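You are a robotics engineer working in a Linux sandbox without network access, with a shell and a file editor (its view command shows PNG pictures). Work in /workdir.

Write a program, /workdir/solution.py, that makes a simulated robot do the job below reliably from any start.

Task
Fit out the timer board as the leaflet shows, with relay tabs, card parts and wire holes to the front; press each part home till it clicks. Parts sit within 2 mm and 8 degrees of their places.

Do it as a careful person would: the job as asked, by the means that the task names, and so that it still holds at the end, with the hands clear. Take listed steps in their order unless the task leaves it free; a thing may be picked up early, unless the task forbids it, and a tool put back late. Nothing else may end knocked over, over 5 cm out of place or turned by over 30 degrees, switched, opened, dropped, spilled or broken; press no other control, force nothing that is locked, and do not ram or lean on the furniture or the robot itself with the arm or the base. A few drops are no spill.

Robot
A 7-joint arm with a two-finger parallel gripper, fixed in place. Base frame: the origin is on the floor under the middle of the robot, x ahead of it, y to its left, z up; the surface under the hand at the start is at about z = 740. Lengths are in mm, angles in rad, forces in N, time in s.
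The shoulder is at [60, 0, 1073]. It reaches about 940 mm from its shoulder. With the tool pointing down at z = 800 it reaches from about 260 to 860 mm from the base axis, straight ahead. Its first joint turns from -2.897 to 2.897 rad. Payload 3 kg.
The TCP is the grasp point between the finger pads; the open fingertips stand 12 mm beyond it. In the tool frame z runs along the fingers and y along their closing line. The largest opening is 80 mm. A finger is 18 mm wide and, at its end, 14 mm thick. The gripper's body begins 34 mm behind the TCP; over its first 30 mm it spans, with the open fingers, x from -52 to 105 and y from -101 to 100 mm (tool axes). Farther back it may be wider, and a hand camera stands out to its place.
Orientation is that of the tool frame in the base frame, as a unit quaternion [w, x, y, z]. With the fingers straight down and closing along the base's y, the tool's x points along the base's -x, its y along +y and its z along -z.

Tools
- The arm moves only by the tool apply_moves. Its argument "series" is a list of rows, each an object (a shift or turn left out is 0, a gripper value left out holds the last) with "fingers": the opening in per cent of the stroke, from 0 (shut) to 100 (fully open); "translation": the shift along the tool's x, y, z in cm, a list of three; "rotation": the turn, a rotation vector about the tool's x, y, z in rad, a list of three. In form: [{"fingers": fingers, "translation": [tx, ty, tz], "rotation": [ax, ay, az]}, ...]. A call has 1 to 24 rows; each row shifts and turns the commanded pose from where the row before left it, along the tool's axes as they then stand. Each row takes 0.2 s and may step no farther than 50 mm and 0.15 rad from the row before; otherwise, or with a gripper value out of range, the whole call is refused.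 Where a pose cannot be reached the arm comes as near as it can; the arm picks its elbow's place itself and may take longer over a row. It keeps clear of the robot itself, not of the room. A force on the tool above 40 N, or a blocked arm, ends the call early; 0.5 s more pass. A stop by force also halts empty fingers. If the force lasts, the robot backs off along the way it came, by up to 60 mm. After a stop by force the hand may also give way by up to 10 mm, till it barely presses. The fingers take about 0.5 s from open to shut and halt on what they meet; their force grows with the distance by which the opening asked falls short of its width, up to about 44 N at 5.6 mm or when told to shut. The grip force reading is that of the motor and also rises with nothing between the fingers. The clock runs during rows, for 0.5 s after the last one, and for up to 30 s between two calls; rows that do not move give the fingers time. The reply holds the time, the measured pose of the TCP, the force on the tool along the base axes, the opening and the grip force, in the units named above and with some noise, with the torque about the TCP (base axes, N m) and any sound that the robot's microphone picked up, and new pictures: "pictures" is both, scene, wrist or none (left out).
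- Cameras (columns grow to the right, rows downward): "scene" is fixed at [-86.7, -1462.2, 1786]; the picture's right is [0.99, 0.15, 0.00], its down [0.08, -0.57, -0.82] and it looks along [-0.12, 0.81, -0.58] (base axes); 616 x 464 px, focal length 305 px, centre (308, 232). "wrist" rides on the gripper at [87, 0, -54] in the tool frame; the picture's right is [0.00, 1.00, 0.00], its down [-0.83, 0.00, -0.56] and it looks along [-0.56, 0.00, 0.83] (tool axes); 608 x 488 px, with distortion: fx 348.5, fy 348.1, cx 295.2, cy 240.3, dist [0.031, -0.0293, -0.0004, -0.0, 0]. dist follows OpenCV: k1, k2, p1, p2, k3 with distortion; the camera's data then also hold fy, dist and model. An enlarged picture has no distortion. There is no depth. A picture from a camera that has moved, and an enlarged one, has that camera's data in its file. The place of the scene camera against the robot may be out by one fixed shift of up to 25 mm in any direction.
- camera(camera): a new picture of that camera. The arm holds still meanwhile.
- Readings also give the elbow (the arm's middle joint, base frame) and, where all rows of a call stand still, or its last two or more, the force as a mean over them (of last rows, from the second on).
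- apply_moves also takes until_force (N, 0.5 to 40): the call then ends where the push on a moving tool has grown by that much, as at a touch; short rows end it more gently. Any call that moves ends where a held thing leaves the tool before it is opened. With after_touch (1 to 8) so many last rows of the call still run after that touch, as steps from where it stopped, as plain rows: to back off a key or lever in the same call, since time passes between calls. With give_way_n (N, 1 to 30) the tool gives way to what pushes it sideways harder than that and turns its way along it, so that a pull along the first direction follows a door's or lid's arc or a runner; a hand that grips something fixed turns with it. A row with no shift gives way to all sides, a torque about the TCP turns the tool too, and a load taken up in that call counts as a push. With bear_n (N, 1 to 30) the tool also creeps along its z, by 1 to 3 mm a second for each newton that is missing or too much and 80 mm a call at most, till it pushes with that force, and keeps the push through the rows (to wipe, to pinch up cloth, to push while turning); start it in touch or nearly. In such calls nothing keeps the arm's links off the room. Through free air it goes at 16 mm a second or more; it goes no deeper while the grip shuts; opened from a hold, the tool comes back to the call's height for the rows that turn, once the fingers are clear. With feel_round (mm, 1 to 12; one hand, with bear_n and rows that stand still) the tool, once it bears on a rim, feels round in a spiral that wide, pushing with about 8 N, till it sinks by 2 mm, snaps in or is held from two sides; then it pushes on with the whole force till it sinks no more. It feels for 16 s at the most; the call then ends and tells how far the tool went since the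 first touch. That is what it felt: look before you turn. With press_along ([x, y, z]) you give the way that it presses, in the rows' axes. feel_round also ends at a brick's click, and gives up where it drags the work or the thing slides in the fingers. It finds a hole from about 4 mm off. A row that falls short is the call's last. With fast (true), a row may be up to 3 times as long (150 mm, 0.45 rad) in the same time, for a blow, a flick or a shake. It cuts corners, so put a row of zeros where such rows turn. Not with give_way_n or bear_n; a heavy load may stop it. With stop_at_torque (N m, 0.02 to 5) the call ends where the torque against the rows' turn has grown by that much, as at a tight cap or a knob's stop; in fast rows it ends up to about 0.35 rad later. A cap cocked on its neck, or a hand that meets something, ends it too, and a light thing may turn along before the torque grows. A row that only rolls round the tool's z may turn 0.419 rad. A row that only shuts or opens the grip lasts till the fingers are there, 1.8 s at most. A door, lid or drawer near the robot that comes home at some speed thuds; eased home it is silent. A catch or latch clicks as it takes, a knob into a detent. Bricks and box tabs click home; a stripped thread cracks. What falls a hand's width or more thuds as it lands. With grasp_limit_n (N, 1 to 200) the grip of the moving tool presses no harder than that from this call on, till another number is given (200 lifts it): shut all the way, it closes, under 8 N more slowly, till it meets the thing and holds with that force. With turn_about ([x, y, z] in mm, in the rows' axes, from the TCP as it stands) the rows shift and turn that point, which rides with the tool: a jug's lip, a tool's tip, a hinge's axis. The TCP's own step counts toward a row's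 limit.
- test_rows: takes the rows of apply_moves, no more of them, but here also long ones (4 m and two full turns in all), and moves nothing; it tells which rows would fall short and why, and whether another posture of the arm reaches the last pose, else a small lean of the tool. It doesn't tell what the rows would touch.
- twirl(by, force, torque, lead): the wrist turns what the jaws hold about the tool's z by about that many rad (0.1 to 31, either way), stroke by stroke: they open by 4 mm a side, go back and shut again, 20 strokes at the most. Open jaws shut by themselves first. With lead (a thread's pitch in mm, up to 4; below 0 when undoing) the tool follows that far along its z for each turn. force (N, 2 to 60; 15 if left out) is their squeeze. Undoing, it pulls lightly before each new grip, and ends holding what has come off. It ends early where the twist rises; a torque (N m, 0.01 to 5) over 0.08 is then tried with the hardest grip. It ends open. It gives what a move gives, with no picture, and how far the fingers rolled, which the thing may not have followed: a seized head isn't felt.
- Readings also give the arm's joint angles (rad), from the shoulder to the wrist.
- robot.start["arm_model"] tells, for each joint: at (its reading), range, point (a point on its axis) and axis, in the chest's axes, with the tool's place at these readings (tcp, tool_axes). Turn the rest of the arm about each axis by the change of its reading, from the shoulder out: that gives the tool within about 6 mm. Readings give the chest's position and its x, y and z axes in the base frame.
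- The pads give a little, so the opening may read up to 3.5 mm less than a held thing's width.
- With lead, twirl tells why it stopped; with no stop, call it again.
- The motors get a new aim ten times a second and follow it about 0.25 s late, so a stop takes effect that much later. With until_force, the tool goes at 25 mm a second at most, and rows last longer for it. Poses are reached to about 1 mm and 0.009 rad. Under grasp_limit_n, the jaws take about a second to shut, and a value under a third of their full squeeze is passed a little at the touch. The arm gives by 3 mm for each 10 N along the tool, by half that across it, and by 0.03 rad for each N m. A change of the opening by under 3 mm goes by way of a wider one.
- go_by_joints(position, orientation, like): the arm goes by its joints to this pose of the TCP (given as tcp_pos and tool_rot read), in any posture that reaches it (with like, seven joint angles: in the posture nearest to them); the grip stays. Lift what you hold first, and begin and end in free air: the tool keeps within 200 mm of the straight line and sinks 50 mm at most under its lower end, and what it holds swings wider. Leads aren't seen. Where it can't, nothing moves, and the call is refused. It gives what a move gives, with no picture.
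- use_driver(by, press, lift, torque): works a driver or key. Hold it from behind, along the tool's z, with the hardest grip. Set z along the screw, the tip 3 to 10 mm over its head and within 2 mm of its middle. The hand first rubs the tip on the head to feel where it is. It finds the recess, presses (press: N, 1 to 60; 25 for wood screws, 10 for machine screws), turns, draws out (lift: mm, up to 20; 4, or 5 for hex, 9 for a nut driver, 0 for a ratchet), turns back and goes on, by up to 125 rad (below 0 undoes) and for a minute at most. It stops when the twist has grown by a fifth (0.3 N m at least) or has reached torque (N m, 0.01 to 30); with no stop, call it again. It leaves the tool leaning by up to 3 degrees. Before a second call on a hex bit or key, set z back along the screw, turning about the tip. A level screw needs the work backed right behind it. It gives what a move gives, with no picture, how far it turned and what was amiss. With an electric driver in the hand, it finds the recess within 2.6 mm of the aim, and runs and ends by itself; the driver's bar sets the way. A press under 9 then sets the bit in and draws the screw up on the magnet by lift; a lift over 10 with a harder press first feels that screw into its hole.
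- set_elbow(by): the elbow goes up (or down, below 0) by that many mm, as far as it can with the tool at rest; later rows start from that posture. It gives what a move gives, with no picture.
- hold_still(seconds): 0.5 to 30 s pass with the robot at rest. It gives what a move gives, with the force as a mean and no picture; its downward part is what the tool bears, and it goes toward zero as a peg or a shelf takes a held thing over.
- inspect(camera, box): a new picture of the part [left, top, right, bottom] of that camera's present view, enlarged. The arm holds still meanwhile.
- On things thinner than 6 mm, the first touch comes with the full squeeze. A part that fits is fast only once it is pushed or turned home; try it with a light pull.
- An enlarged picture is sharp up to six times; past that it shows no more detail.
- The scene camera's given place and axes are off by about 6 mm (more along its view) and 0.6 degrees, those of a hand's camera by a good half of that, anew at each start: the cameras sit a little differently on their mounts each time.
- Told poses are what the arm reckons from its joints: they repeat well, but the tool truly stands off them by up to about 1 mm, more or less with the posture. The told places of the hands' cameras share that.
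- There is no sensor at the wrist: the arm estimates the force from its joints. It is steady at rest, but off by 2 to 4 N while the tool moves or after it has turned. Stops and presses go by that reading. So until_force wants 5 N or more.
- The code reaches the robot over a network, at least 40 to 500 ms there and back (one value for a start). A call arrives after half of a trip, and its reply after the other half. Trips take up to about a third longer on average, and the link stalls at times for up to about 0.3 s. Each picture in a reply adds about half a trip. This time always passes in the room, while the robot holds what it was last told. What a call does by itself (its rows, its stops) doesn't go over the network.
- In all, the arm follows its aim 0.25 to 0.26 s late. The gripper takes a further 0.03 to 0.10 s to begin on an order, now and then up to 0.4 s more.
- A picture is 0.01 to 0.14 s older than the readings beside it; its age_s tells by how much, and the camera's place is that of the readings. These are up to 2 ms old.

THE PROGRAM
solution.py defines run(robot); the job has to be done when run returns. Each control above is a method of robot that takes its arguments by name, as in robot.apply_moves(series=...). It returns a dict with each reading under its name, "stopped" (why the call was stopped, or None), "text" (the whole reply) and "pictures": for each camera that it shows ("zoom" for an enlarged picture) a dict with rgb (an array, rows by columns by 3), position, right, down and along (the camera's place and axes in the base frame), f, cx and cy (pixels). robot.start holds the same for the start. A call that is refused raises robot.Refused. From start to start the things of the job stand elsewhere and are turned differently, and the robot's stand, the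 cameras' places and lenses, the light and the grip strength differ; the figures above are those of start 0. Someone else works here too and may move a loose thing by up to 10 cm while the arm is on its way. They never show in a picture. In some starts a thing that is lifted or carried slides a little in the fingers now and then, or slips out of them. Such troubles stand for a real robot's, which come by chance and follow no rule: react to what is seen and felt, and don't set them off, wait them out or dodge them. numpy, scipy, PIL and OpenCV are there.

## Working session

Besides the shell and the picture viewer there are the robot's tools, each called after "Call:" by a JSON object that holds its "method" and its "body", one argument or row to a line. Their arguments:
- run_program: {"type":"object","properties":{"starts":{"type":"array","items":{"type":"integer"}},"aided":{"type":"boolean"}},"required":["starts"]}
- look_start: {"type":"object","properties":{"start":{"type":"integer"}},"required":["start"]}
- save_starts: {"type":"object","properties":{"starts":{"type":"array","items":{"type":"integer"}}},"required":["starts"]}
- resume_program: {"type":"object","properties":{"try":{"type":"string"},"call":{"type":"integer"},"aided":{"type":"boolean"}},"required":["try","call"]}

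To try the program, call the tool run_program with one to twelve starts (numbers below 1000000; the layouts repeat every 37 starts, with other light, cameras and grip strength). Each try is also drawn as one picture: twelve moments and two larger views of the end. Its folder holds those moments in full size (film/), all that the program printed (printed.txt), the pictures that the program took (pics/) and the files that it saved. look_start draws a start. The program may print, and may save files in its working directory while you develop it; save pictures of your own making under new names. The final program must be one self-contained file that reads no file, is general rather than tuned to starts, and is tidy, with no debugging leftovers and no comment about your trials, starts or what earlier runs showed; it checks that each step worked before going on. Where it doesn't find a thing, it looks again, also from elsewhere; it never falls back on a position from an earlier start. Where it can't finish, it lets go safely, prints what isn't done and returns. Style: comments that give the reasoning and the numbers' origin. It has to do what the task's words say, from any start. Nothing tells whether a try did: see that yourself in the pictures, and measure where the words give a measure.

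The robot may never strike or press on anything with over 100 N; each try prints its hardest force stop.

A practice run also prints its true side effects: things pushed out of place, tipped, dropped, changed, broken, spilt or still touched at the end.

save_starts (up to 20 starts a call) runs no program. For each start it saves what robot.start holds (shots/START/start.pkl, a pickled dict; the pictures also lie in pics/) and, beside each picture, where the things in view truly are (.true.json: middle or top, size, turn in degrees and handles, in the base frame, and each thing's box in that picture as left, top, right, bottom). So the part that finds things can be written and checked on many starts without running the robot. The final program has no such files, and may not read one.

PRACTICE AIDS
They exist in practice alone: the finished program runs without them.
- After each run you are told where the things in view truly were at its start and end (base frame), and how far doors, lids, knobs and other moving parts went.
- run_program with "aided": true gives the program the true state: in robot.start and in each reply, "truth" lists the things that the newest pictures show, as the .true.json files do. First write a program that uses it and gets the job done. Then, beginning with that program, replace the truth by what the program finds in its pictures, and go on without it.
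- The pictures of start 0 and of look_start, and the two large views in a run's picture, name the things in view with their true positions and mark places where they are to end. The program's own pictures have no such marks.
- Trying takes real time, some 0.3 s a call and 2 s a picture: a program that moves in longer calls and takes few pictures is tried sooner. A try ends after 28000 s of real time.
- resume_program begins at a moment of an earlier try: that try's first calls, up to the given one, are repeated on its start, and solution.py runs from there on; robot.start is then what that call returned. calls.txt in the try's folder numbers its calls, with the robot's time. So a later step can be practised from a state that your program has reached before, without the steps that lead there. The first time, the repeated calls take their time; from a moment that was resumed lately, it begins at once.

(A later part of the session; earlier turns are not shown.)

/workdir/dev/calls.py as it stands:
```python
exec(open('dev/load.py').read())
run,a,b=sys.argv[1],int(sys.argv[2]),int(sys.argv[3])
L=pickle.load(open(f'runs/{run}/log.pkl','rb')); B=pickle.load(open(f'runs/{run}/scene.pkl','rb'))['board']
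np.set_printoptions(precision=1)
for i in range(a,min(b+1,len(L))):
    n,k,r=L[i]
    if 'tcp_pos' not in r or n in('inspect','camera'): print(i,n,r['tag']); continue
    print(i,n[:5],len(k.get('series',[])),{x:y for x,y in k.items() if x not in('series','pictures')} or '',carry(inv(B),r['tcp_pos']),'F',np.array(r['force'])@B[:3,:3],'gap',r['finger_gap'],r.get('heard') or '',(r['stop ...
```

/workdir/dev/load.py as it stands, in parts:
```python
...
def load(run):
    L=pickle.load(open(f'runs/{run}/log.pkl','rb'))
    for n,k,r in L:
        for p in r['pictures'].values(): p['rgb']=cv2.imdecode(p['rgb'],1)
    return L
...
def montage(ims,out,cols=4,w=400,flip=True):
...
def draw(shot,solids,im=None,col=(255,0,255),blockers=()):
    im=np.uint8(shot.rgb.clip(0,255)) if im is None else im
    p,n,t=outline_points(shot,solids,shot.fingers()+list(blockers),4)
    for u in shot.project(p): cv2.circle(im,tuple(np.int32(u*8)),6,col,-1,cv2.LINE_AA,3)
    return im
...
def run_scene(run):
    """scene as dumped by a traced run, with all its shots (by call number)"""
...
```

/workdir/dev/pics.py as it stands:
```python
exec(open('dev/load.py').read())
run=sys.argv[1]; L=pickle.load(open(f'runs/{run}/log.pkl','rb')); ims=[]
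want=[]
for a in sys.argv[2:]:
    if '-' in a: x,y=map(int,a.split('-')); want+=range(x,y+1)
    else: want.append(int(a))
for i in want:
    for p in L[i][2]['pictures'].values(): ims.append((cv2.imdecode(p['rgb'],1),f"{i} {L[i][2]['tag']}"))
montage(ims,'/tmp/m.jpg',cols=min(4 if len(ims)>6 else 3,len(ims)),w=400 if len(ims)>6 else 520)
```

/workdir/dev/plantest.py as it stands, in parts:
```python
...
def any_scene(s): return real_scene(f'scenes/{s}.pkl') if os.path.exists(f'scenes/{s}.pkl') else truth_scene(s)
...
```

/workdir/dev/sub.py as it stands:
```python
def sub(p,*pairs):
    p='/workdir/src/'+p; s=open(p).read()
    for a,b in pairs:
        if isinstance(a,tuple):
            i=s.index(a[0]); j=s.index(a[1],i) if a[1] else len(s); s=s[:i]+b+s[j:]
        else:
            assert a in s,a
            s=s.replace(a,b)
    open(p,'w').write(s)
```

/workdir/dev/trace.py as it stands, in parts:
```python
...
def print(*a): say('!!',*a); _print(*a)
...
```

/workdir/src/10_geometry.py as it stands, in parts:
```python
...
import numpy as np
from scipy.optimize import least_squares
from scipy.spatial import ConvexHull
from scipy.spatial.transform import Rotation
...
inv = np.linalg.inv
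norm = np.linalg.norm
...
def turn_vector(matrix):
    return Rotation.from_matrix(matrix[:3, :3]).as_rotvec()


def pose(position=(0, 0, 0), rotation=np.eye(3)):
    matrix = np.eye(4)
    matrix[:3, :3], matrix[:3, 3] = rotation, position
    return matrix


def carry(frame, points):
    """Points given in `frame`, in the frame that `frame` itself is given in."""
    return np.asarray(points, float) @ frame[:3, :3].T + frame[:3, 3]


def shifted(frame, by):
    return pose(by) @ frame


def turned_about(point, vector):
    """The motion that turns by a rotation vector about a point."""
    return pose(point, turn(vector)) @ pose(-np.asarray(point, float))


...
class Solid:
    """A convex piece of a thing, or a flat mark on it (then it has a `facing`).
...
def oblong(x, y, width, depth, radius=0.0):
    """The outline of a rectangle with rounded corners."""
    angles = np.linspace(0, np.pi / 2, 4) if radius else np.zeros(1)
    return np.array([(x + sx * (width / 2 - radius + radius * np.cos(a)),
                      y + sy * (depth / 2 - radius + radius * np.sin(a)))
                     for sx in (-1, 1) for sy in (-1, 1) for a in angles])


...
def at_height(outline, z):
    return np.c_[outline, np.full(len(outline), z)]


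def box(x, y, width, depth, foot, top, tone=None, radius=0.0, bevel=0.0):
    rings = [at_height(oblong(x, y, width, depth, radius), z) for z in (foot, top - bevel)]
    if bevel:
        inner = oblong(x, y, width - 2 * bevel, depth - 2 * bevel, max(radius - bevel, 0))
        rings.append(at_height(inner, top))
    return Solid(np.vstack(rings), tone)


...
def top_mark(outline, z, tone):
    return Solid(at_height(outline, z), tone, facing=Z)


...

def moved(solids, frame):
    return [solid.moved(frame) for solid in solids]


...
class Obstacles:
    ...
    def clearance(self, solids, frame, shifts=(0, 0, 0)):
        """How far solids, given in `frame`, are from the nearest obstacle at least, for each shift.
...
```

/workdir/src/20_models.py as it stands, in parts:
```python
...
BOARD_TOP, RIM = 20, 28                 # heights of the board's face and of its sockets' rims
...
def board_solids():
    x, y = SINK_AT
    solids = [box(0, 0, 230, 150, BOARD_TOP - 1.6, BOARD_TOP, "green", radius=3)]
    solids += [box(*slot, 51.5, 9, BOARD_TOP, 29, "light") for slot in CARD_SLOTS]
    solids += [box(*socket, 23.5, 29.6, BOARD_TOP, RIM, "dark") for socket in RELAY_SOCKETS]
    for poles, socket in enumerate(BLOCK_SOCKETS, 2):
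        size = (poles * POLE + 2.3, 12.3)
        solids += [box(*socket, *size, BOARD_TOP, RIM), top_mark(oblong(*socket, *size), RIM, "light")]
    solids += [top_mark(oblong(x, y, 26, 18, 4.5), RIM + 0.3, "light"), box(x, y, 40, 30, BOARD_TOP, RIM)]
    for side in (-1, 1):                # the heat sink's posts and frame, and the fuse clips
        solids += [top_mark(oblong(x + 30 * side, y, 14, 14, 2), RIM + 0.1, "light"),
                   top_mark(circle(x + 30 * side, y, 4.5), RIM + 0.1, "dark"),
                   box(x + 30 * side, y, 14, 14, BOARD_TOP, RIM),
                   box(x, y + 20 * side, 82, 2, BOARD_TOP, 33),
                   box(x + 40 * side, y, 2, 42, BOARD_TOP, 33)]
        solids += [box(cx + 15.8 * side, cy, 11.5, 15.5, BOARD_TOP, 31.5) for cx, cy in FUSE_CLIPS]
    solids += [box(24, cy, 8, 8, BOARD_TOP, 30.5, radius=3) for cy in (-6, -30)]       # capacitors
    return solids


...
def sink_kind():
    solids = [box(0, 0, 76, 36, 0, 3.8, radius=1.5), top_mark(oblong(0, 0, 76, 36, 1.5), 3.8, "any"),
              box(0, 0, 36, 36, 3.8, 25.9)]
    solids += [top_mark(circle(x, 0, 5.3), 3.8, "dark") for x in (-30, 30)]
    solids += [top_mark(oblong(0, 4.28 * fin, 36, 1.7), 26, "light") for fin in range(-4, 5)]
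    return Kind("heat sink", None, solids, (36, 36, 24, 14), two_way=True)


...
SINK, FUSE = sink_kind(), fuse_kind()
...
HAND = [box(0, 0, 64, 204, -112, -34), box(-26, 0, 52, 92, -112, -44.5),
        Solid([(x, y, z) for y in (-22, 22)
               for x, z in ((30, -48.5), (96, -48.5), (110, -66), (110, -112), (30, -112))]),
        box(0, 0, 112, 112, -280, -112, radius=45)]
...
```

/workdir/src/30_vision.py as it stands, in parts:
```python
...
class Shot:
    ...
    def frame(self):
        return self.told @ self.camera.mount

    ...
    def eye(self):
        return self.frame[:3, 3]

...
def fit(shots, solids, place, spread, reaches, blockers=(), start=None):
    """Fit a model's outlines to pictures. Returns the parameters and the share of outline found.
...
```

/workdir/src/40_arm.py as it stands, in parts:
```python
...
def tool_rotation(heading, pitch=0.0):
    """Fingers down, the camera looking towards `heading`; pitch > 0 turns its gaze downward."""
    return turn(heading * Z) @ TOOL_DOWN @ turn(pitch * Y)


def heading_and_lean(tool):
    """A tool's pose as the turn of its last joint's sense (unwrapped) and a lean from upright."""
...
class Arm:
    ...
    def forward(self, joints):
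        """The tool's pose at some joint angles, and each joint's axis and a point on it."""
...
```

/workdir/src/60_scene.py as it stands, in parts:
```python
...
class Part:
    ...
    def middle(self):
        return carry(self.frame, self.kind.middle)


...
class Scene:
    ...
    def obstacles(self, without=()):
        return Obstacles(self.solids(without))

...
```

```bash
cd /workdir && cut -c1-170 runs/012_start5/trace.txt | sed -n 1,23p;  grep -n "medium\|long" runs/012_start5/trace.txt | cut -c1-170; echo; grep -n "medium" runs/012_start8/trace.txt | cut -c1-170; echo; grep -n "yellow" runs/012_start21/trace.txt | cut -c1-170; grep "orange\|bearings" runs/012_start5/trace.txt | tail -3
```

```text
[13] examine red [0.71] red display card [-235.1   -2.7    5.1] yaw -0 tilt 4
[17] examine orange [0.97] push pin [-51.4 -31.8   9. ] yaw 178 tilt 2
[21] examine orange [0.88] push pin [-123.9   16.7    6.1] yaw 74 tilt 0
[27] examine yellow [0.57, 0.82] yellow relay [ -4.3 -95.    0.3] yaw -144 tilt 0
[32] examine blue [0.75] blue relay [ -53.6 -110.2    0.2] yaw 24 tilt 0
[36] examine blue [0.83] blue relay [-110.2 -134.1    0. ] yaw 81 tilt 0
[40] examine purple [0.63] purple logic card [-235.    47.1    5.1] yaw 0 tilt 3
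[45] examine lime [0.88] medium terminal block [211.9 -95.9   5.4] yaw -165 tilt 0
[51] examine lime [0.87] long terminal block [267.1 133.9   0.4] yaw -57 tilt 2
[55] examine lime [0.87] short terminal block [ 269.9 -142.3    0.1] yaw -38 tilt 0
[63] examine red [0.61, 0.8] dish with a ball [354.2 -83.3   0.2] yaw -12 tilt 4
[67] examine fuse [0.97] fuse [232.1  12.   11.3] yaw -180 tilt 0
[72] examine fuse [0.99] fuse [232.1  50.   10.9] yaw -180 tilt 0
[76] examine heat sink [0.86] heat sink [  87.2 -121.2    0.3] yaw -149 tilt 0
[76] bearings [570.9 428.3 739.9] leaflet [-32.8 120.6   0. ] yaw 6 tilt 0 parts 14 missing [] cpu 27
[76] MOVE heat sink own 0.0 final w 36 [ 0.  0. 20.] pick h -149 lean 0 put h 0 lean 0 cpu 5
[82] examine heat sink [0.89] heat sink [  87.1 -121.5    0.1] yaw -149 tilt 0
[82] !! heat sink: it isn't where it was
[82] MOVE heat sink own 0.0 final w 36 [ 0.  0. 20.] pick h 31 lean 0 put h 0 lean 0 cpu 4
[92]   picked share 0.88 [ 0.5  0.1 -0.1] gap 35.6 q [ 0.8  0.6 -0.3  2.1  0.3  0.5  0.5]
[94]   in hand [0.81, 0.81, 0.74, 0.81] [-0.7  0.   0. ] [-0.   0.1 -0.2]
[103]   HOME board 0.84 [-0.1 -0.   0.2] pushes 1 dz 0.7 
[103] MOVE push pin own 0.4 final w 13 [ 0.   0.  26.5] pick h -92 lean 2 put h 0 lean 0 cpu 3
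8:[45] examine lime [0.88] medium terminal block [211.9 -95.9   5.4] yaw -165 tilt 0
9:[51] examine lime [0.87] long terminal block [267.1 133.9   0.4] yaw -57 tilt 2
104:[576] !! medium terminal block: it didn't come up with the hand
107:[596] !! medium terminal block: it didn't come up with the hand
113:[646] !! medium terminal block: it didn't come up with the hand
116:[662] !! medium terminal block: it didn't come up with the hand
119:[685] !! medium terminal block: it didn't come up with the hand
122:[705] !! medium terminal block: it didn't come up with the hand
127:[744] !! medium terminal block: it didn't come up with the hand
128:[744] !! GAVE UP the medium terminal block couldn't be found, taken or pressed home
129:[751] examine lime [0.82] long terminal block [266.7 133.5   0.5] yaw -58 tilt 1
133:[785] examine lime [0.83] long terminal block [266.3 133.3   0.3] yaw -57 tilt 0
135:[801] examine lime [0.88] long terminal block [267.3 133.8  -0.1] yaw -57 tilt 2
136:[809] examine lime [0.86] long terminal block [266.6 133.5   0.4] yaw -58 tilt 1
138:[809] !! GAVE UP the long terminal block couldn't be found, taken or pressed home

9:[54] examine lime [0.82] medium terminal block [304.  102.   -0.5] yaw 113 tilt 0
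99:[549] !! medium terminal block: it didn't come up with the hand
102:[569] !! medium terminal block: it didn't come up with the hand
107:[608] !! medium terminal block: it didn't come up with the hand
110:[627] !! medium terminal block: the fingers didn't close on it squarely
113:[648] !! medium terminal block: it didn't come up with the hand
116:[663] !! medium terminal block: it didn't come up with the hand
121:[698] !! medium terminal block: it didn't come up with the hand
122:[698] !! GAVE UP the medium terminal block couldn't be found, taken or pressed home

7:[40] examine yellow [0.7] yellow relay [ 111.5 -161.4    0.3] yaw -27 tilt 1
92:[496] MOVE yellow relay own 0.0 final w 28 [ 0.  0. 35.] pick h 153 lean 1 put h -180 lean 0 cpu 0
93:[502] examine yellow [] NOTHING at [ 111.5 -161.6   20.9]
94:[502] !! yellow relay: it isn't where it was
95:[509] examine yellow [0.81] yellow relay [ 199.  -145.7   -0.4] yaw -29 tilt 0
97:[518] MOVE yellow relay own 0.0 final w 28 [ 0.  0. 35.] pick h 151 lean 0 put h -180 lean 0 cpu 6
[685] examine orange [0.83] push pin [-51.1 -41.9   9. ] yaw 163 tilt 2
[705] examine orange [0.91] push pin [-51.3 -41.8   9. ] yaw -57 tilt 0
[744] examine orange [0.85] push pin [-51.2 -42.1   9. ] yaw 178 tilt 1
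```

```bash
cd /workdir && cat dev/why.py; ./py dev/pics.py 012_start18 14-17 109-146; grep -n "stopped\|force on" runs/012_start17/trace.txt | head; ./py dev/calls.py 012_start17 1 900 | grep -v "inspect\|camera" | grep -i "above\|40 N\|blocked" | head
```

```text
exec(open('dev/plantest.py').read().split("if __name__")[0])
def why(sc,part,frame=None,ign=()):
    kind=part.kind; obstacles=sc.obstacles([part,*ign]); grips=grips_of(kind,True); frame=part.frame if frame is None else frame
    middle = carry(frame, kind.middle)
    by_fingers, by_hand = obstacles.near(middle, 75), obstacles.near(middle, 280)
    rows=[]
    for _, group in itertools.groupby(range(len(grips)), key=lambda n: grips[n].tool[:3, :3].tobytes()):
        group = np.array(list(group)); base = grips[group[0]]
        shifts = carry(inv(base.tool), [grips[number].tool[:3, 3] for number in group])
        for twin in kind.twins:
            tool = frame @ twin @ base.tool
            ln, roll = np.arccos(np.clip(-tool[2, 2], -1, 1)), abs(tool[2, 1])
            if ln > STEEPEST or roll > (0.6 if kind.round_about is None else 0.2): continue
            f = by_fingers.clearance(finger_solids(base.width + PLAY), tool, shifts); b = by_hand.clearance(HAND, tool, shifts)
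            i=np.minimum(f-0.4,b-2).argmax(); j=sc.arm.posture(tool)
            fa=obstacles.room(sc.arm.forearm(j)).min() if j is not None else -99
            h,l=heading_and_lean(tool)
            rows.append((min(f[i]-.4,b[i]-2,fa-62),f"w {base.width} head {np.degrees(wrap(h-heading_of(sc.board))):.0f} lean {np.degrees(ln):.0f} z {(inv(sc.board)@tool)[:3,2].round(2)} fing {f[i]:.1f} body {b[i]:.1f} forearm {fa:.0f}"))
    for r in sorted(rows,key=first,reverse=True)[:4]: print('    ',r[1])
if __name__=='__main__':
  for a in sys.argv[1:]:
    s,name=a.split(':'); sc=truth_scene(int(s))
    L=inv(sc.board)@sc.leaflet
    for p in sc.parts:
        if name in p.kind.name:
            print(s,p.kind.name,desc(sc,p.frame),'yaw',round(np.degrees(heading_of(inv(sc.board)@p.frame))),'r',round(norm(p.middle[:2])),'in leaflet',carry(inv(sc.leaflet),p.middle).round(),'leaflet',L[:2,3].round(),round(np.degrees(heading_of(L))),'near',[(o.kind.name,(carry(inv(sc.board),o.middle)).round()[:2]) for o in sc.parts if o is not p and norm(o.middle-p.middle)<60])
            why(sc,p)
389 apply 1  [-41.6  53.8  33.1] F [-2.   0.9  0.8] gap 17.3  stopped in row 1: the force on the tool passed its limit at 40 N (the 
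```

View /tmp/m.jpg

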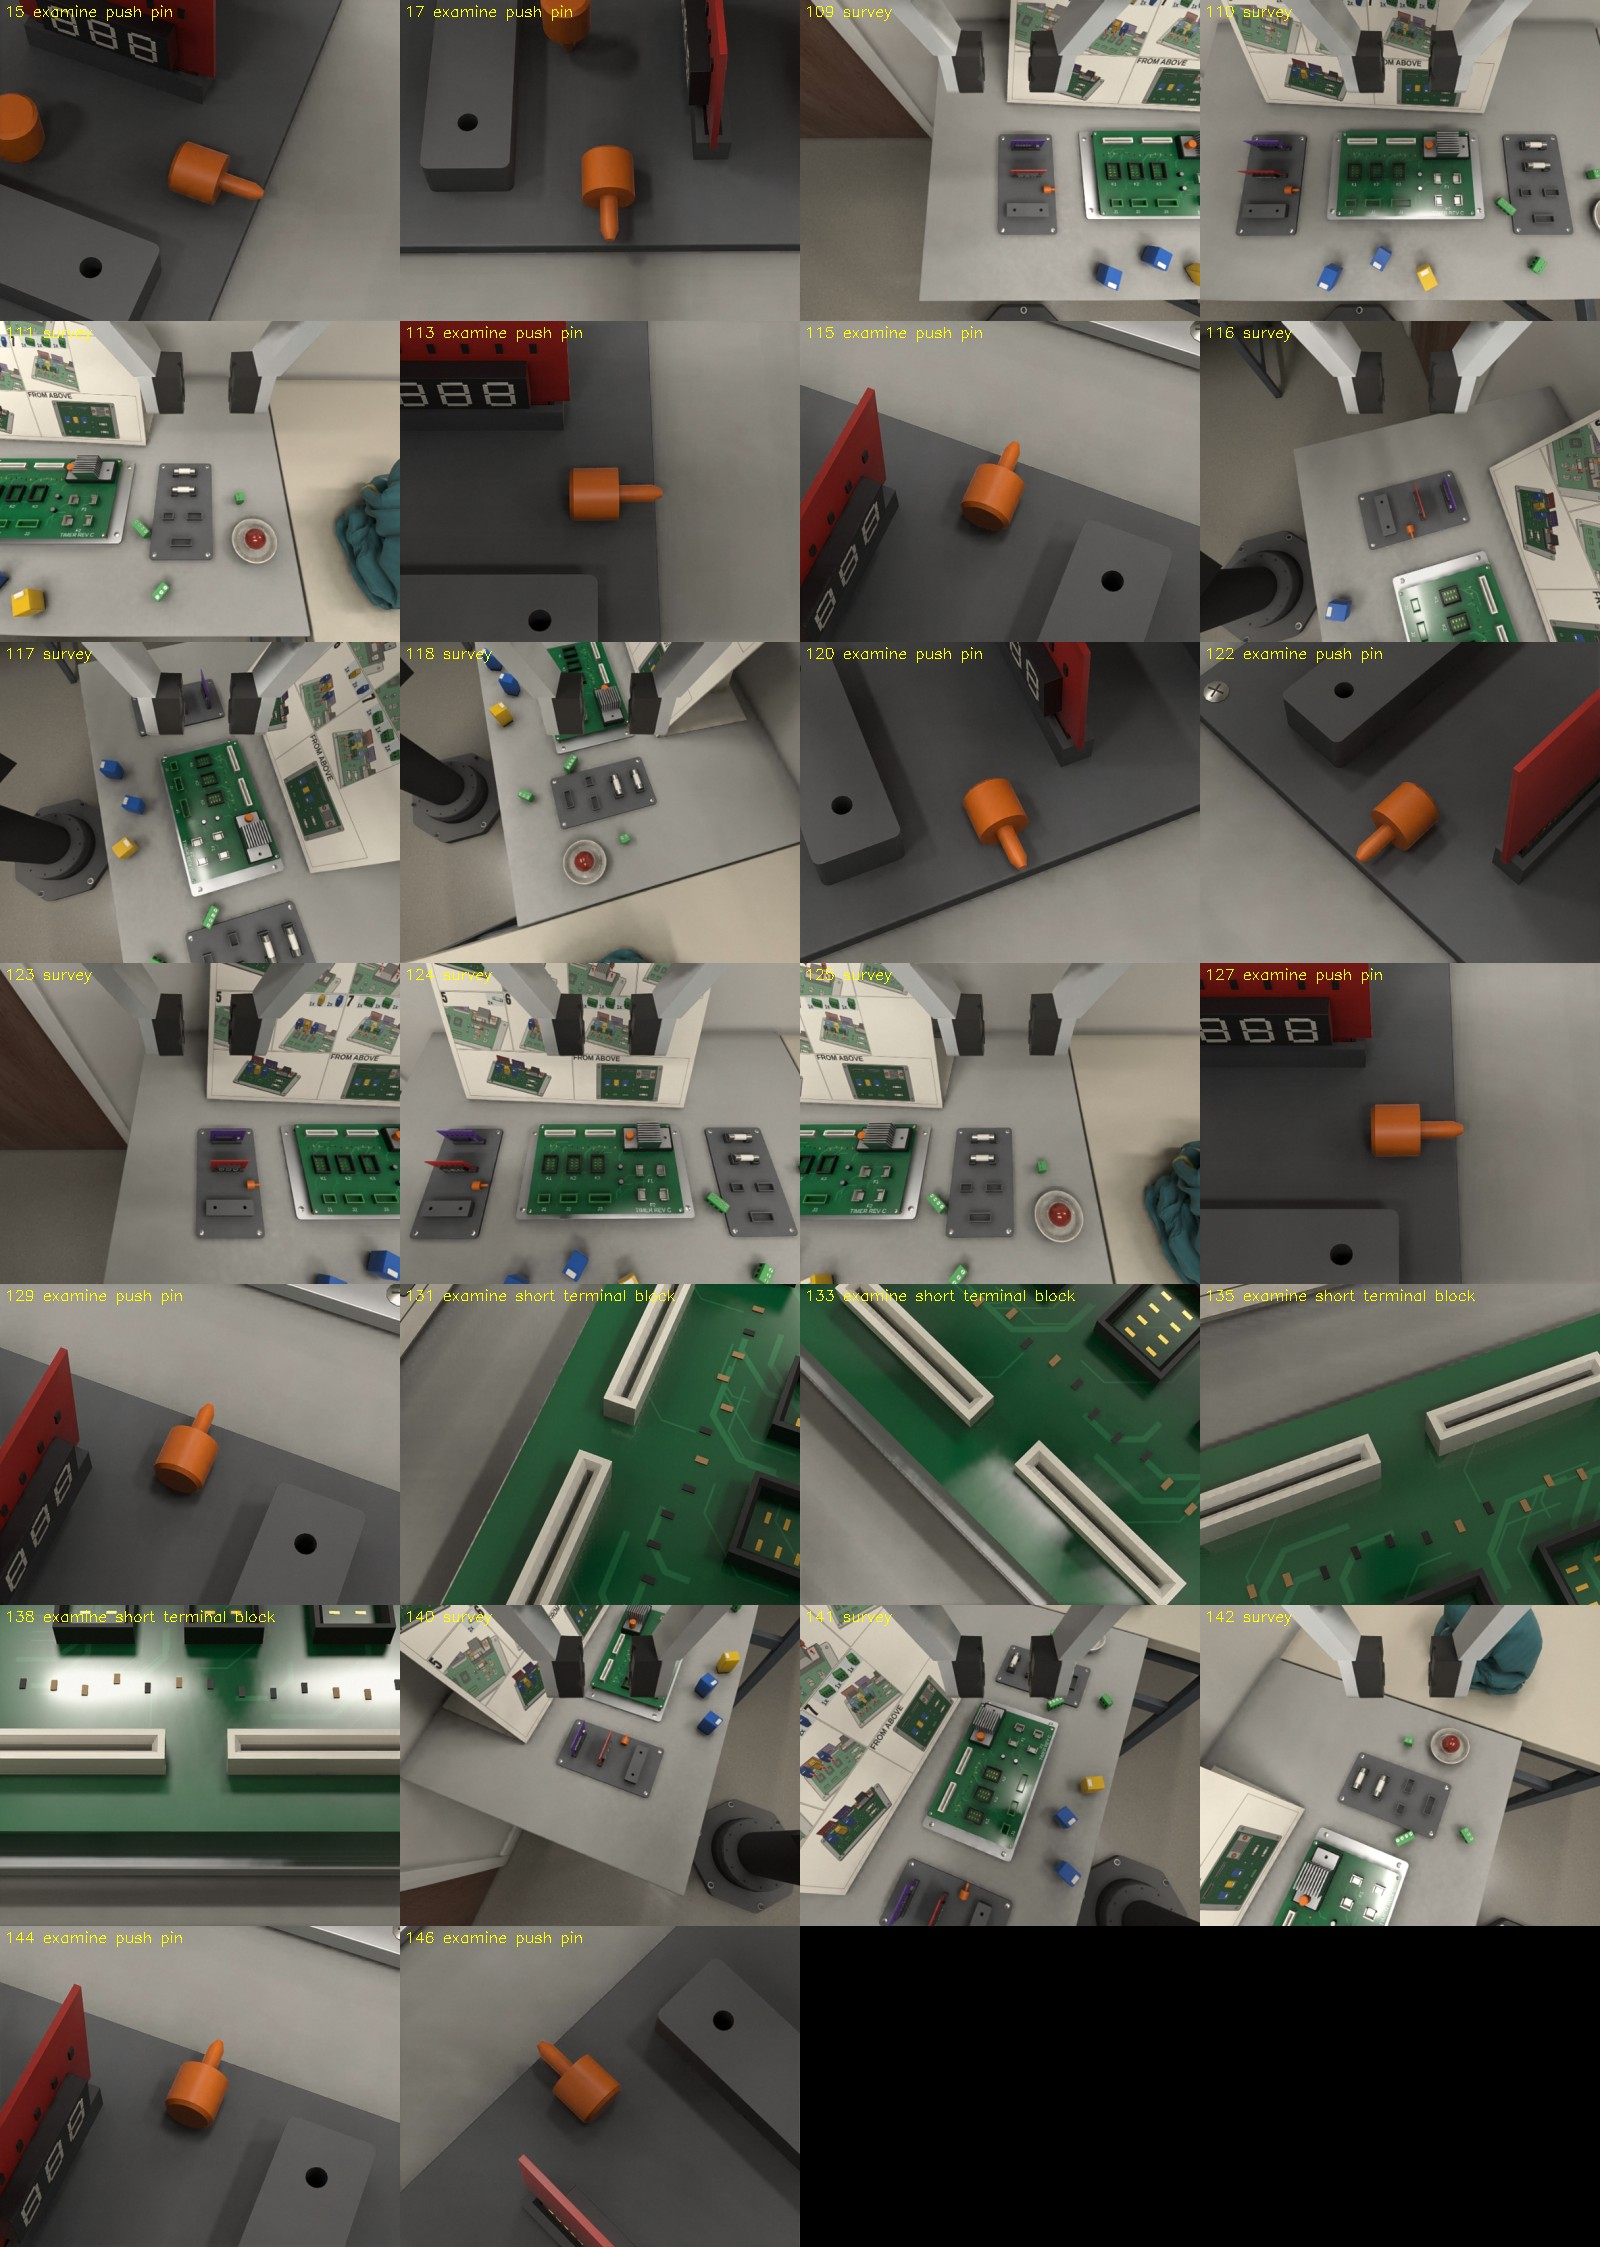

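```bash
cd /workdir && sed -i 's/sc=truth_scene(int(s))/sc=any_scene(int(s))/' dev/why.py && ./py dev/why.py 18:pin 5:long 17:pin; ./py dev/calls.py 012_start17 380 392;  ./py dev/calls.py 012_start4 89 120; ./py dev/pics.py 012_start4 82-120
```

```text
18 push pin [-184.  -30.   12.] tilt 90 yaw -179 r 628 in leaflet [-127. -169.   12.] leaflet [-59. 132.] -3 near [('red display card', array([-235.,   -7.])), ('push pin', array([-245.,  -41.]))]
     w 13 head 1 lean 25 z [-0.42 -0.01 -0.91] fing -0.4 body 8.7 forearm 154
     w 13 head -179 lean 20 z [-0.34 -0.01 -0.94] fing -0.4 body 5.6 forearm 158
     w 13 head 1 lean 20 z [-0.34 -0.01 -0.94] fing -0.4 body 6.9 forearm 158
     w 13 head -179 lean 5 z [-0.08 -0.   -1.  ] fing -0.4 body 1.6 forearm 170
18 push pin [-245.  -41.    5.] tilt 1 yaw 64 r 619 in leaflet [-176. -182.   17.] leaflet [-59. 132.] -3 near [('red display card', array([-235.,   -7.])), ('push pin', array([-195.,  -30.]))]
     w 13 head -86 lean 20 z [-0.01  0.35 -0.94] fing 10.4 body 22.5 forearm 151
     w 13 head 94 lean 20 z [-0.01  0.35 -0.94] fing 10.4 body 22.5 forearm 151
     w 13 head 94 lean 15 z [-0.01  0.26 -0.96] fing 10.4 body 17.0 forearm 161
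     w 13 head -86 lean 15 z [-0.01  0.26 -0.96] fing 10.4 body 17.0 forearm 161
5 long terminal block [267. 134.   0.] tilt 2 yaw -57 r 917 in leaflet [299. -18.  12.] leaflet [-33. 121.] 6 near []
     w 30.48 head -147 lean 32 z [ 0.45  0.29 -0.84] fing 17.9 body -21.3 forearm 106
     w 30.48 head 33 lean 32 z [ 0.45  0.29 -0.84] fing 17.9 body -21.3 forearm 106
     w 30.48 head 33 lean 37 z [ 0.51  0.33 -0.79] fing 17.6 body -23.0 forearm 91
     w 30.48 head -147 lean 37 z [ 0.51  0.33 -0.79] fing 17.6 body -23.0 forearm 91
17 push pin [-100.  115.    0.] tilt 0 yaw 62 r 811 in leaflet [-126.  -34.   12.] leaflet [ 26. 149.] 0 near []
     w 13 head 92 lean 0 z [ 0. -0. -1.] fing 20.7 body 26.8 forearm 172
     w 13 head 92 lean 5 z [-0.    0.09 -1.  ] fing 20.6 body 26.0 forearm 165
     w 13 head 92 lean 10 z [-0.    0.17 -0.99] fing 20.4 body 28.7 forearm 155
     w 13 head 92 lean 15 z [-0.01  0.26 -0.97] fing 18.8 body 25.8 forearm 142
17 push pin [-45.  47.   8.] tilt 0 yaw -58 r 730 in leaflet [ -71. -102.   20.] leaflet [ 26. 149.] 0 near []
     w 13 head -13 lean 40 z [-0.62  0.14 -0.77] fing 2.4 body 8.6 forearm 131
     w 13 head -13 lean 35 z [-0.56  0.13 -0.82] fing 1.9 body 14.7 forearm 136
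     w 13 head 2 lean 40 z [-0.64 -0.02 -0.77] fing 1.8 body 7.0 forearm 139
     w 13 head -178 lean 10 z [ 0.18  0.01 -0.98] fing 1.7 body 36.9 forearm 179
380 apply 24  [-242.5  -75.4  295.6] F [-0.6  0.1 -0.7] gap 19.4  
381 apply 5  [-268.7  -94.6  315.8] F [-2.1 -1.1 -0.7] gap 19.4  
382 apply 10  [  0.7 -22.8 332.6] F [-2.8 -1.2  0.4] gap 19.4  
383 apply 10  [270.8 -22.8 332.7] F [-2.3 -1.3  0. ] gap 19.4  
384 apply 21  [-42.7  53.4  63.5] F [-0.9 -0.7  0.1] gap 19.4  
385 inspect pick push pin
386 apply 1  [-41.7  54.8  53.5] F [ 0.9 -1.9 -0.2] gap 19.4  
387 apply 1  [-41.6  54.5  53.1] F [ 1.6 -1.3 -0.6] gap 19.4  
388 apply 8 {'until_force': 8} [-41.7  54.4  33.2] F [-0.8  0.9  1.6] gap 19.4  
389 apply 1  [-41.6  53.8  33.1] F [-2.   0.9  0.8] gap 17.3  stopped in row 1: the force on the tool passed its limit at 40 N (the 
390 apply 1  [-41.6  53.9  33.2] F [-0.6  1.5  0.7] gap 19.4  
391 apply 4  [-41.7  53.6  63.1] F [-0.6  1.1  0.7] gap 19.4  
392 apply 6  [-23.9  62.  142.6] F [-1.7  0.4  0.5] gap 19.4  
89 apply 6 {'until_force': 25} [322.6 174.3  42.5] F [ 0.8 -0.6 -0.4] gap 35.5  
90 apply 24  [76.  42.1 95.2] F [ 1.5 -3.2 -0.3] gap 35.5  
91 apply 2  [74.6 42.3 72.4] F [ 0.5 -3.3 -0.2] gap 35.5  
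92 inspect hand heat sink
93 set_e 0 {'by': 200} [74.7 42.3 72.5] F [ 1.2 -3.6 -0.5] gap 35.5  
94 apply 7  [74.6 42.6 72.9] F [ 1.9 -3.3  0.1] gap 35.5  
95 inspect hand heat sink
96 camera press
97 apply 1  [74.9 42.8 63.1] F [ 1.  -3.7  0.1] gap 35.5  
98 apply 1  [75.  42.6 62.9] F [ 0.1 -4.3 -0.3] gap 35.5  
99 apply 1  [73.8 42.7 62.7] F [ 0.4 -4.1  0.5] gap 35.5  
100 apply 1  [73.9 42.7 62.7] F [ 0.8 -3.3  0.6] gap 35.5  
101 apply 21 {'until_force': 9} [74.4 42.8 56.1] F [ 0.2  0.8 -1.1] gap 35.5  stopped in row 11: the force on the tool changed by as much as was ask
102 apply 2  [74.7 42.8 56.1] F [ 0.6  1.1 -1. ] gap 35.5  
103 apply 6  [74.4 42.3 72.8] F [ 0.8  0.3 -2.4] gap 35.5  
104 apply 6  [74.3 42.6 72.3] F [ 0.2  1.1 -1.3] gap 35.5  
105 inspect hand heat sink
106 camera press
107 apply 1  [74.9 43.7 63.8] F [ 1.8  0.8 -1.7] gap 35.5  
108 apply 1  [74.6 43.3 62.8] F [ 0.1  0.1 -1.6] gap 35.5  
109 apply 21 {'until_force': 9} [74.5 42.6 56.6] F [0.6 0.4 0.4] gap 35.5  stopped in row 10: the force on the tool changed by as much as was ask
110 apply 2  [74.6 42.6 56.6] F [0.3 0.3 0.2] gap 35.5  
111 apply 6  [74.3 43.2 72. ] F [ 1.1 -0.1 -0.2] gap 35.5  
112 apply 19  [-351.  -135.2   44.5] F [-0.7 -0.1 -1.2] gap 35.5  
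113 inspect hand heat sink
114 apply 1  [-349.9 -136.4   33.6] F [ 0.8 -0.1 -0.1] gap 35.5  
115 apply 1  [-350.4 -135.8   34.2] F [ 0.4 -0.6 -1. ] gap 35.5  
116 apply 1  [-349.9 -135.9   34. ] F [-0.7  0.1 -0.2] gap 35.5  
117 apply 1  [-351.4 -136.7   33.8] F [-0.4 -0.8 -1.1] gap 35.5  
118 apply 12 {'until_force': 6} [-351.6 -135.9   29.4] F [-0.4  0.4  1.5] gap 35.5  stopped in row 7: the force on the tool changed by as much as was aske
119 apply 6  [-351.1 -136.5   48.9] F [ 0.1  0.1 -1.7] gap 35.5  
120 set_e 0 {'by': 200} [-351.4 -136.5   48.8] F [ 1.  -0.6 -1.3] gap 35.5  
```

View /tmp/m.jpg

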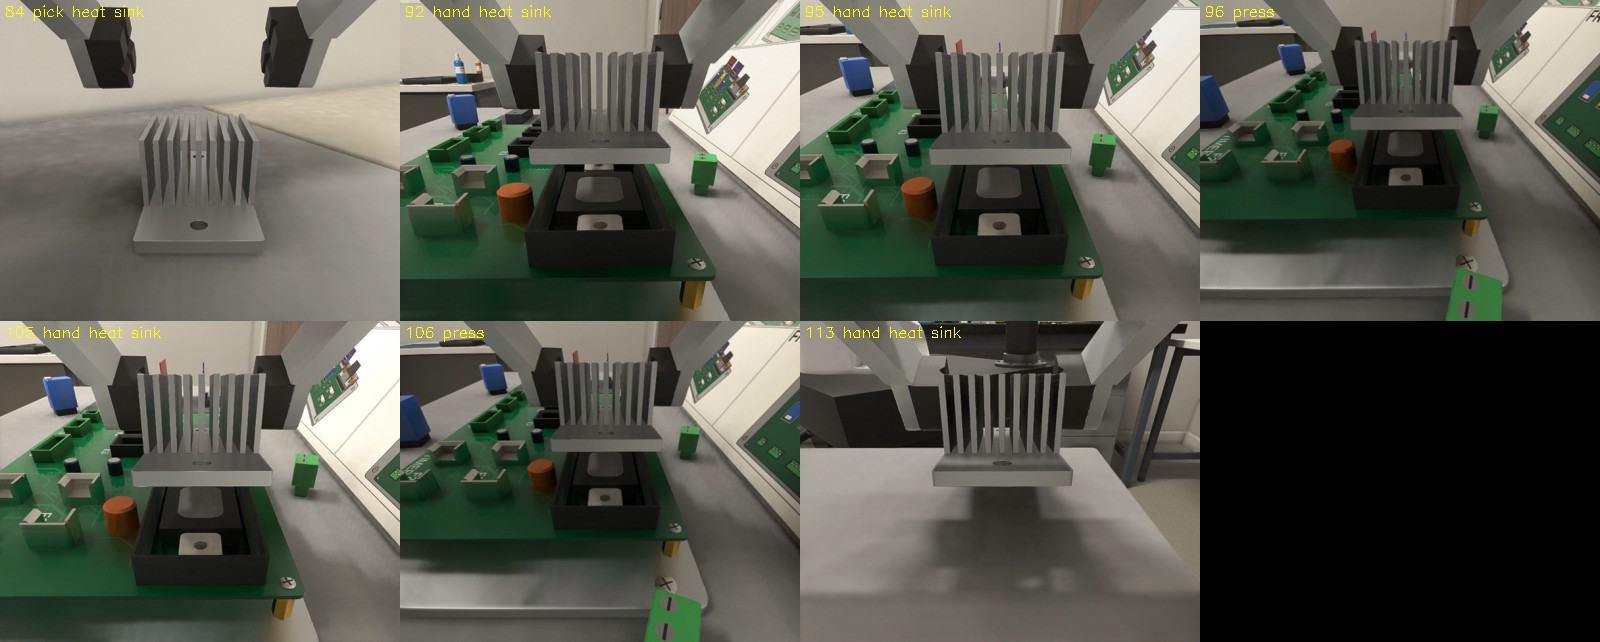

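```bash
cd /workdir && cat > /tmp/t.py <<'EOF'
exec(open('dev/plantest.py').read().split("if __name__")[0])
sc=any_scene(5); part=[p for p in sc.parts if 'long' in p.kind.name][0]; arm=sc.arm
print(arm.range.T, part.middle)
def ik(tool,low3):
    direction = np.arctan2(tool[1, 3], tool[0, 3])
    joints = np.array([direction, 0.4, 0, 2.0, 0, 0.7, direction - heading_and_lean(tool)[0]])
    low, high = arm.range.T + np.array([[0.06], [-0.06]]); low[3]=low3
    weights, ease = np.array([1, 1, 1, 300, 300, 300]), np.array([1, 1, 0.5, 1, 1, 1, 1])
    for _ in range(100):
        joints = joints.clip(low, high)
        now, axes, points = arm.forward(joints)
        miss = weights * np.r_[tool[:3, 3] - now[:3, 3], turn_vector(tool @ inv(now))]
        if norm(miss)<1: break
        jacobian = weights[:, None] * np.c_[np.cross(axes, now[:3, 3] - points), axes].T * ease
        step = jacobian.T @ np.linalg.solve(jacobian @ jacobian.T + 100 * np.eye(6), miss)
        joints = joints + step * ease / max(1, abs(step).max() / 0.4)
    return round(norm(miss)),_,joints.round(2)
ob=sc.obstacles([part])
for q in range(4):
  for p in range(-60,61,10):
    tool=part.frame@pose(15.5*Z,tool_rotation(q*np.pi/2,np.radians(p)))@pose(-8*Z)
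    if tool[:2,2]@part.middle[:2]<0: continue
    print(q,p,'body',ob.clearance(HAND,tool).round(),ik(tool,0.62),ik(tool,0.3)[0])
EOF
./py /tmp/t.py
```

```text
[[-2.862 -1.728 -2.862  0.105 -2.862 -0.576 -3.648]
 [ 2.862  1.728  2.862  3.037  2.862  3.124  2.077]] [853.969 334.115 751.939]
0 0 body 11.0 (288, 99, array([ 0.41,  1.67, -0.26,  0.22,  0.27,  1.45,  2.12])) 76
0 10 body 14.0 (56, 99, array([ 0.4 ,  1.5 , -0.1 ,  0.38,  0.25,  1.14,  2.08])) 50
0 20 body 10.0 (83, 99, array([0.33, 1.65, 0.16, 0.22, 0.12, 1.1 , 2.03])) 30
0 30 body 9.0 (201, 99, array([0.2 , 1.36, 0.3 , 0.77, 0.21, 0.77, 1.86])) 31
0 40 body 0.0 (62, 99, array([0.2 , 1.53, 0.36, 0.53, 0.37, 0.81, 1.71])) 2
0 50 body -8.0 (28, 99, array([0.18, 1.52, 0.35, 0.58, 0.65, 0.78, 1.49])) 1
0 60 body -13.0 (33, 99, array([0.14, 1.56, 0.42, 0.57, 0.81, 0.81, 1.3 ])) 0
1 -60 body -48.0 (0, 7, array([ 0.79,  1.44, -0.7 ,  0.95, -0.94,  0.3 ,  1.97])) 0
1 -50 body -36.0 (0, 6, array([ 0.68,  1.37, -0.48,  0.95, -0.78,  0.33,  1.62])) 0
1 -40 body -31.0 (0, 5, array([ 0.58,  1.35, -0.3 ,  0.91, -0.58,  0.42,  1.29])) 0
1 -30 body -27.0 (0, 5, array([ 0.51,  1.38, -0.16,  0.77, -0.39,  0.59,  1.01])) 0
1 -20 body -28.0 (11, 99, array([ 0.48,  1.56, -0.18,  0.39, -0.1 ,  0.9 ,  0.77])) 17
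1 -10 body -12.0 (49, 99, array([ 0.45,  1.49, -0.09,  0.45, -0.05,  1.05,  0.69])) 36
1 0 body 6.0 (385, 99, array([ 0.41,  1.36, -0.02,  0.5 , -0.01,  1.25,  0.63])) 60
2 -60 body -43.0 (32, 99, array([ 0.13,  1.56,  0.44,  0.57,  0.79,  0.8 , -1.83])) 0
2 -50 body -22.0 (27, 99, array([ 0.17,  1.52,  0.37,  0.58,  0.63,  0.78, -1.65])) 1
2 -40 body -3.0 (61, 99, array([ 0.2 ,  1.53,  0.37,  0.53,  0.35,  0.8 , -1.43])) 2
2 -30 body 9.0 (29, 99, array([ 0.23,  1.49,  0.3 ,  0.55,  0.19,  0.85, -1.26])) 23
2 -20 body 10.0 (81, 99, array([ 0.32,  1.65,  0.19,  0.22,  0.1 ,  1.1 , -1.11])) 30
2 -10 body 14.0 (54, 99, array([ 0.35,  1.5 ,  0.08,  0.39,  0.04,  1.13, -1.02])) 43
2 0 body 16.0 (385, 99, array([ 0.41,  1.36, -0.02,  0.5 , -0.01,  1.25, -0.94])) 60
3 0 body 6.0 (385, 99, array([ 0.41,  1.36, -0.02,  0.5 , -0.01,  1.25, -2.51])) 60
3 10 body -12.0 (49, 99, array([ 0.45,  1.49, -0.09,  0.45, -0.05,  1.05, -2.46])) 36
3 20 body -28.0 (60, 99, array([ 0.48,  1.56, -0.18,  0.39, -0.1 ,  0.9 , -2.37])) 17
3 30 body -27.0 (0, 5, array([ 0.51,  1.38, -0.16,  0.77, -0.39,  0.59, -2.13])) 0
3 40 body -31.0 (0, 5, array([ 0.58,  1.35, -0.3 ,  0.91, -0.58,  0.42, -1.86])) 0
3 50 body -36.0 (0, 6, array([ 0.68,  1.37, -0.48,  0.95, -0.78,  0.33, -1.52])) 0
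3 60 body -41.0 (0, 7, array([ 0.78,  1.44, -0.69,  0.95, -0.95,  0.31, -1.17])) 0
```

```bash
cd /workdir && cp -r src tmp/src_012 && cat > /tmp/e.py <<'EOF'
exec(open('/workdir/dev/sub.py').read())
sub('10_geometry.py',("from scipy.optimize import least_squares\n","from scipy import sparse\nfrom scipy.optimize import least_squares\nfrom scipy.sparse.csgraph import dijkstra\n"))
sub('20_models.py',
("""    solids += [box(24, cy, 8, 8, BOARD_TOP, 30.5, radius=3) for cy in (-6, -30)]       # capacitors
""","""    solids += [box(24, cy, 8, 8, BOARD_TOP, 30.5, radius=3) for cy in (-6, -30)]       # capacitors
    solids += [box(sx, sy, 7, 7, BOARD_TOP, 21.5) for sx in (-108, 108) for sy in (-68, 68)]   # screws
"""),
("""    solids = [box(0, 0, 76, 36, 0, 3.8, radius=1.5), top_mark(oblong(0, 0, 76, 36, 1.5), 3.8, "any"),
              box(0, 0, 36, 36, 3.8, 25.9)]
""","""    solids = [box(0, 0, 76, 36, 0, 3.8, radius=1.5), top_mark(oblong(0, 0, 76, 36, 1.5), 3.8, "any"),
              box(0, 0, 36, 36, 3.8, 25.9)]
    for end in (-1, 1):                 # the ends of the base and of the fins show its lean in the hand
        solids += [end_mark(oblong(0, 1.9, 33, 3.8), 38.05 * end, "any")]
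        solids += [end_mark(oblong(4.28 * fin, 14.9, 1.7, 22.2), 18.05 * end, "any") for fin in (-4, 0, 4)]
"""))
sub('10_geometry.py',("def moved(solids, frame):","""def end_mark(outline, x, tone):
    return Solid(at_height(outline, x)[:, [2, 0, 1]], tone, facing=np.sign(x) * X)


def moved(solids, frame):"""))
EOF
python3 /tmp/e.py; cat > /tmp/t.py <<'EOF'
exec(open('dev/load.py').read())
ims=[]
for run,calls in (('012_start4',(92,95,105,113,143)),('012_start5',(94,)),('012_start18',(80,))):
    sc,S,L=run_scene(run); H=pickle.load(open(f'runs/{run}/hands.pkl','rb'))
    for c in calls:
        shot=S[c]; old=H[c][1]; kind=SINK
        for sw in (0,0.15,-0.15):
            guess=turned_about(carry(old,kind.middle),sw*Y)@old; middle=carry(guess,kind.middle)
            def place(values,_): return shot.tool @ turned_about(middle, values[3:]) @ shifted(guess, values[:3])
            v,share=fit([shot],kind.solids,place,[0.7,0.5,1,0.01,0.04,0.01],(1.5,0.8,0.4,0.5))
            F=place(v,shot); G=inv(shot.tool)@F
            print(run,c,sw,round(share,2),carry(G,kind.middle)-carry(old,kind.middle),np.degrees(turn_vector(G@inv(old))))
            if c in(92,113,143): ims.append((draw(shot,moved(kind.solids,F)),f'{c} {sw}'))
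montage(ims,'/tmp/m.jpg',3,560)
EOF
./py /tmp/t.py
```

```text
012_start4 92 0 0.69 [ 0.531 -0.156  1.097] [0.059 2.204 0.025]
012_start4 92 0.15 0.89 [ 0.934 -0.139  0.967] [-0.043  9.2    0.033]
012_start4 92 -0.15 0.49 [ 0.371 -0.173  1.128] [-0.119 -4.758  0.211]
012_start4 95 0 0.6 [ 0.534 -0.687  1.587] [-0.064  2.769 -0.142]
012_start4 95 0.15 0.86 [ 0.753 -0.666  1.222] [-0.155  9.271 -0.176]
012_start4 95 -0.15 0.34 [ 0.06  -0.611  0.45 ] [-0.007 -7.254 -0.436]
012_start4 105 0 0.6 [ 0.509 -0.859  1.59 ] [-0.37   2.772 -0.372]
012_start4 105 0.15 0.86 [ 0.611 -0.887  1.055] [-0.369  8.956 -0.251]
012_start4 105 -0.15 0.26 [ 0.452 -0.727 -0.098] [ -0.099 -10.075  -0.767]
012_start4 113 0 0.53 [0.012 0.631 1.03 ] [-0.064  1.373 -0.038]
012_start4 113 0.15 0.69 [0.584 0.652 1.542] [-0.117  9.459 -0.178]
012_start4 113 -0.15 0.36 [-0.352 -0.995 -0.38 ] [-0.19  -8.367 -0.421]
012_start4 143 0 0.8 [-0.033  0.004  0.006] [-0.024 -0.063 -0.012]
012_start4 143 0.15 0.58 [-2.352 -0.015  0.061] [ 0.064  1.926 -0.004]
012_start4 143 -0.15 0.67 [ 1.961 -0.121  0.017] [ 0.615 -2.616 -0.06 ]
012_start5 94 0 0.81 [-0.055  0.009  0.02 ] [-0.044 -0.077 -0.02 ]
012_start5 94 0.15 0.58 [-2.187  0.007  0.076] [-0.005  1.093  0.012]
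012_start5 94 -0.15 0.69 [ 1.92  -0.042  0.018] [ 0.205 -1.153 -0.049]
012_start18 80 0 0.8 [-0.032 -0.006  0.014] [ 0.094 -0.022  0.035]
012_start18 80 0.15 0.8 [-0.159  0.011  0.065] [0.013 0.509 0.011]
012_start18 80 -0.15 0.71 [ 1.596 -0.056  0.02 ] [ 0.171 -3.577  0.235]
```

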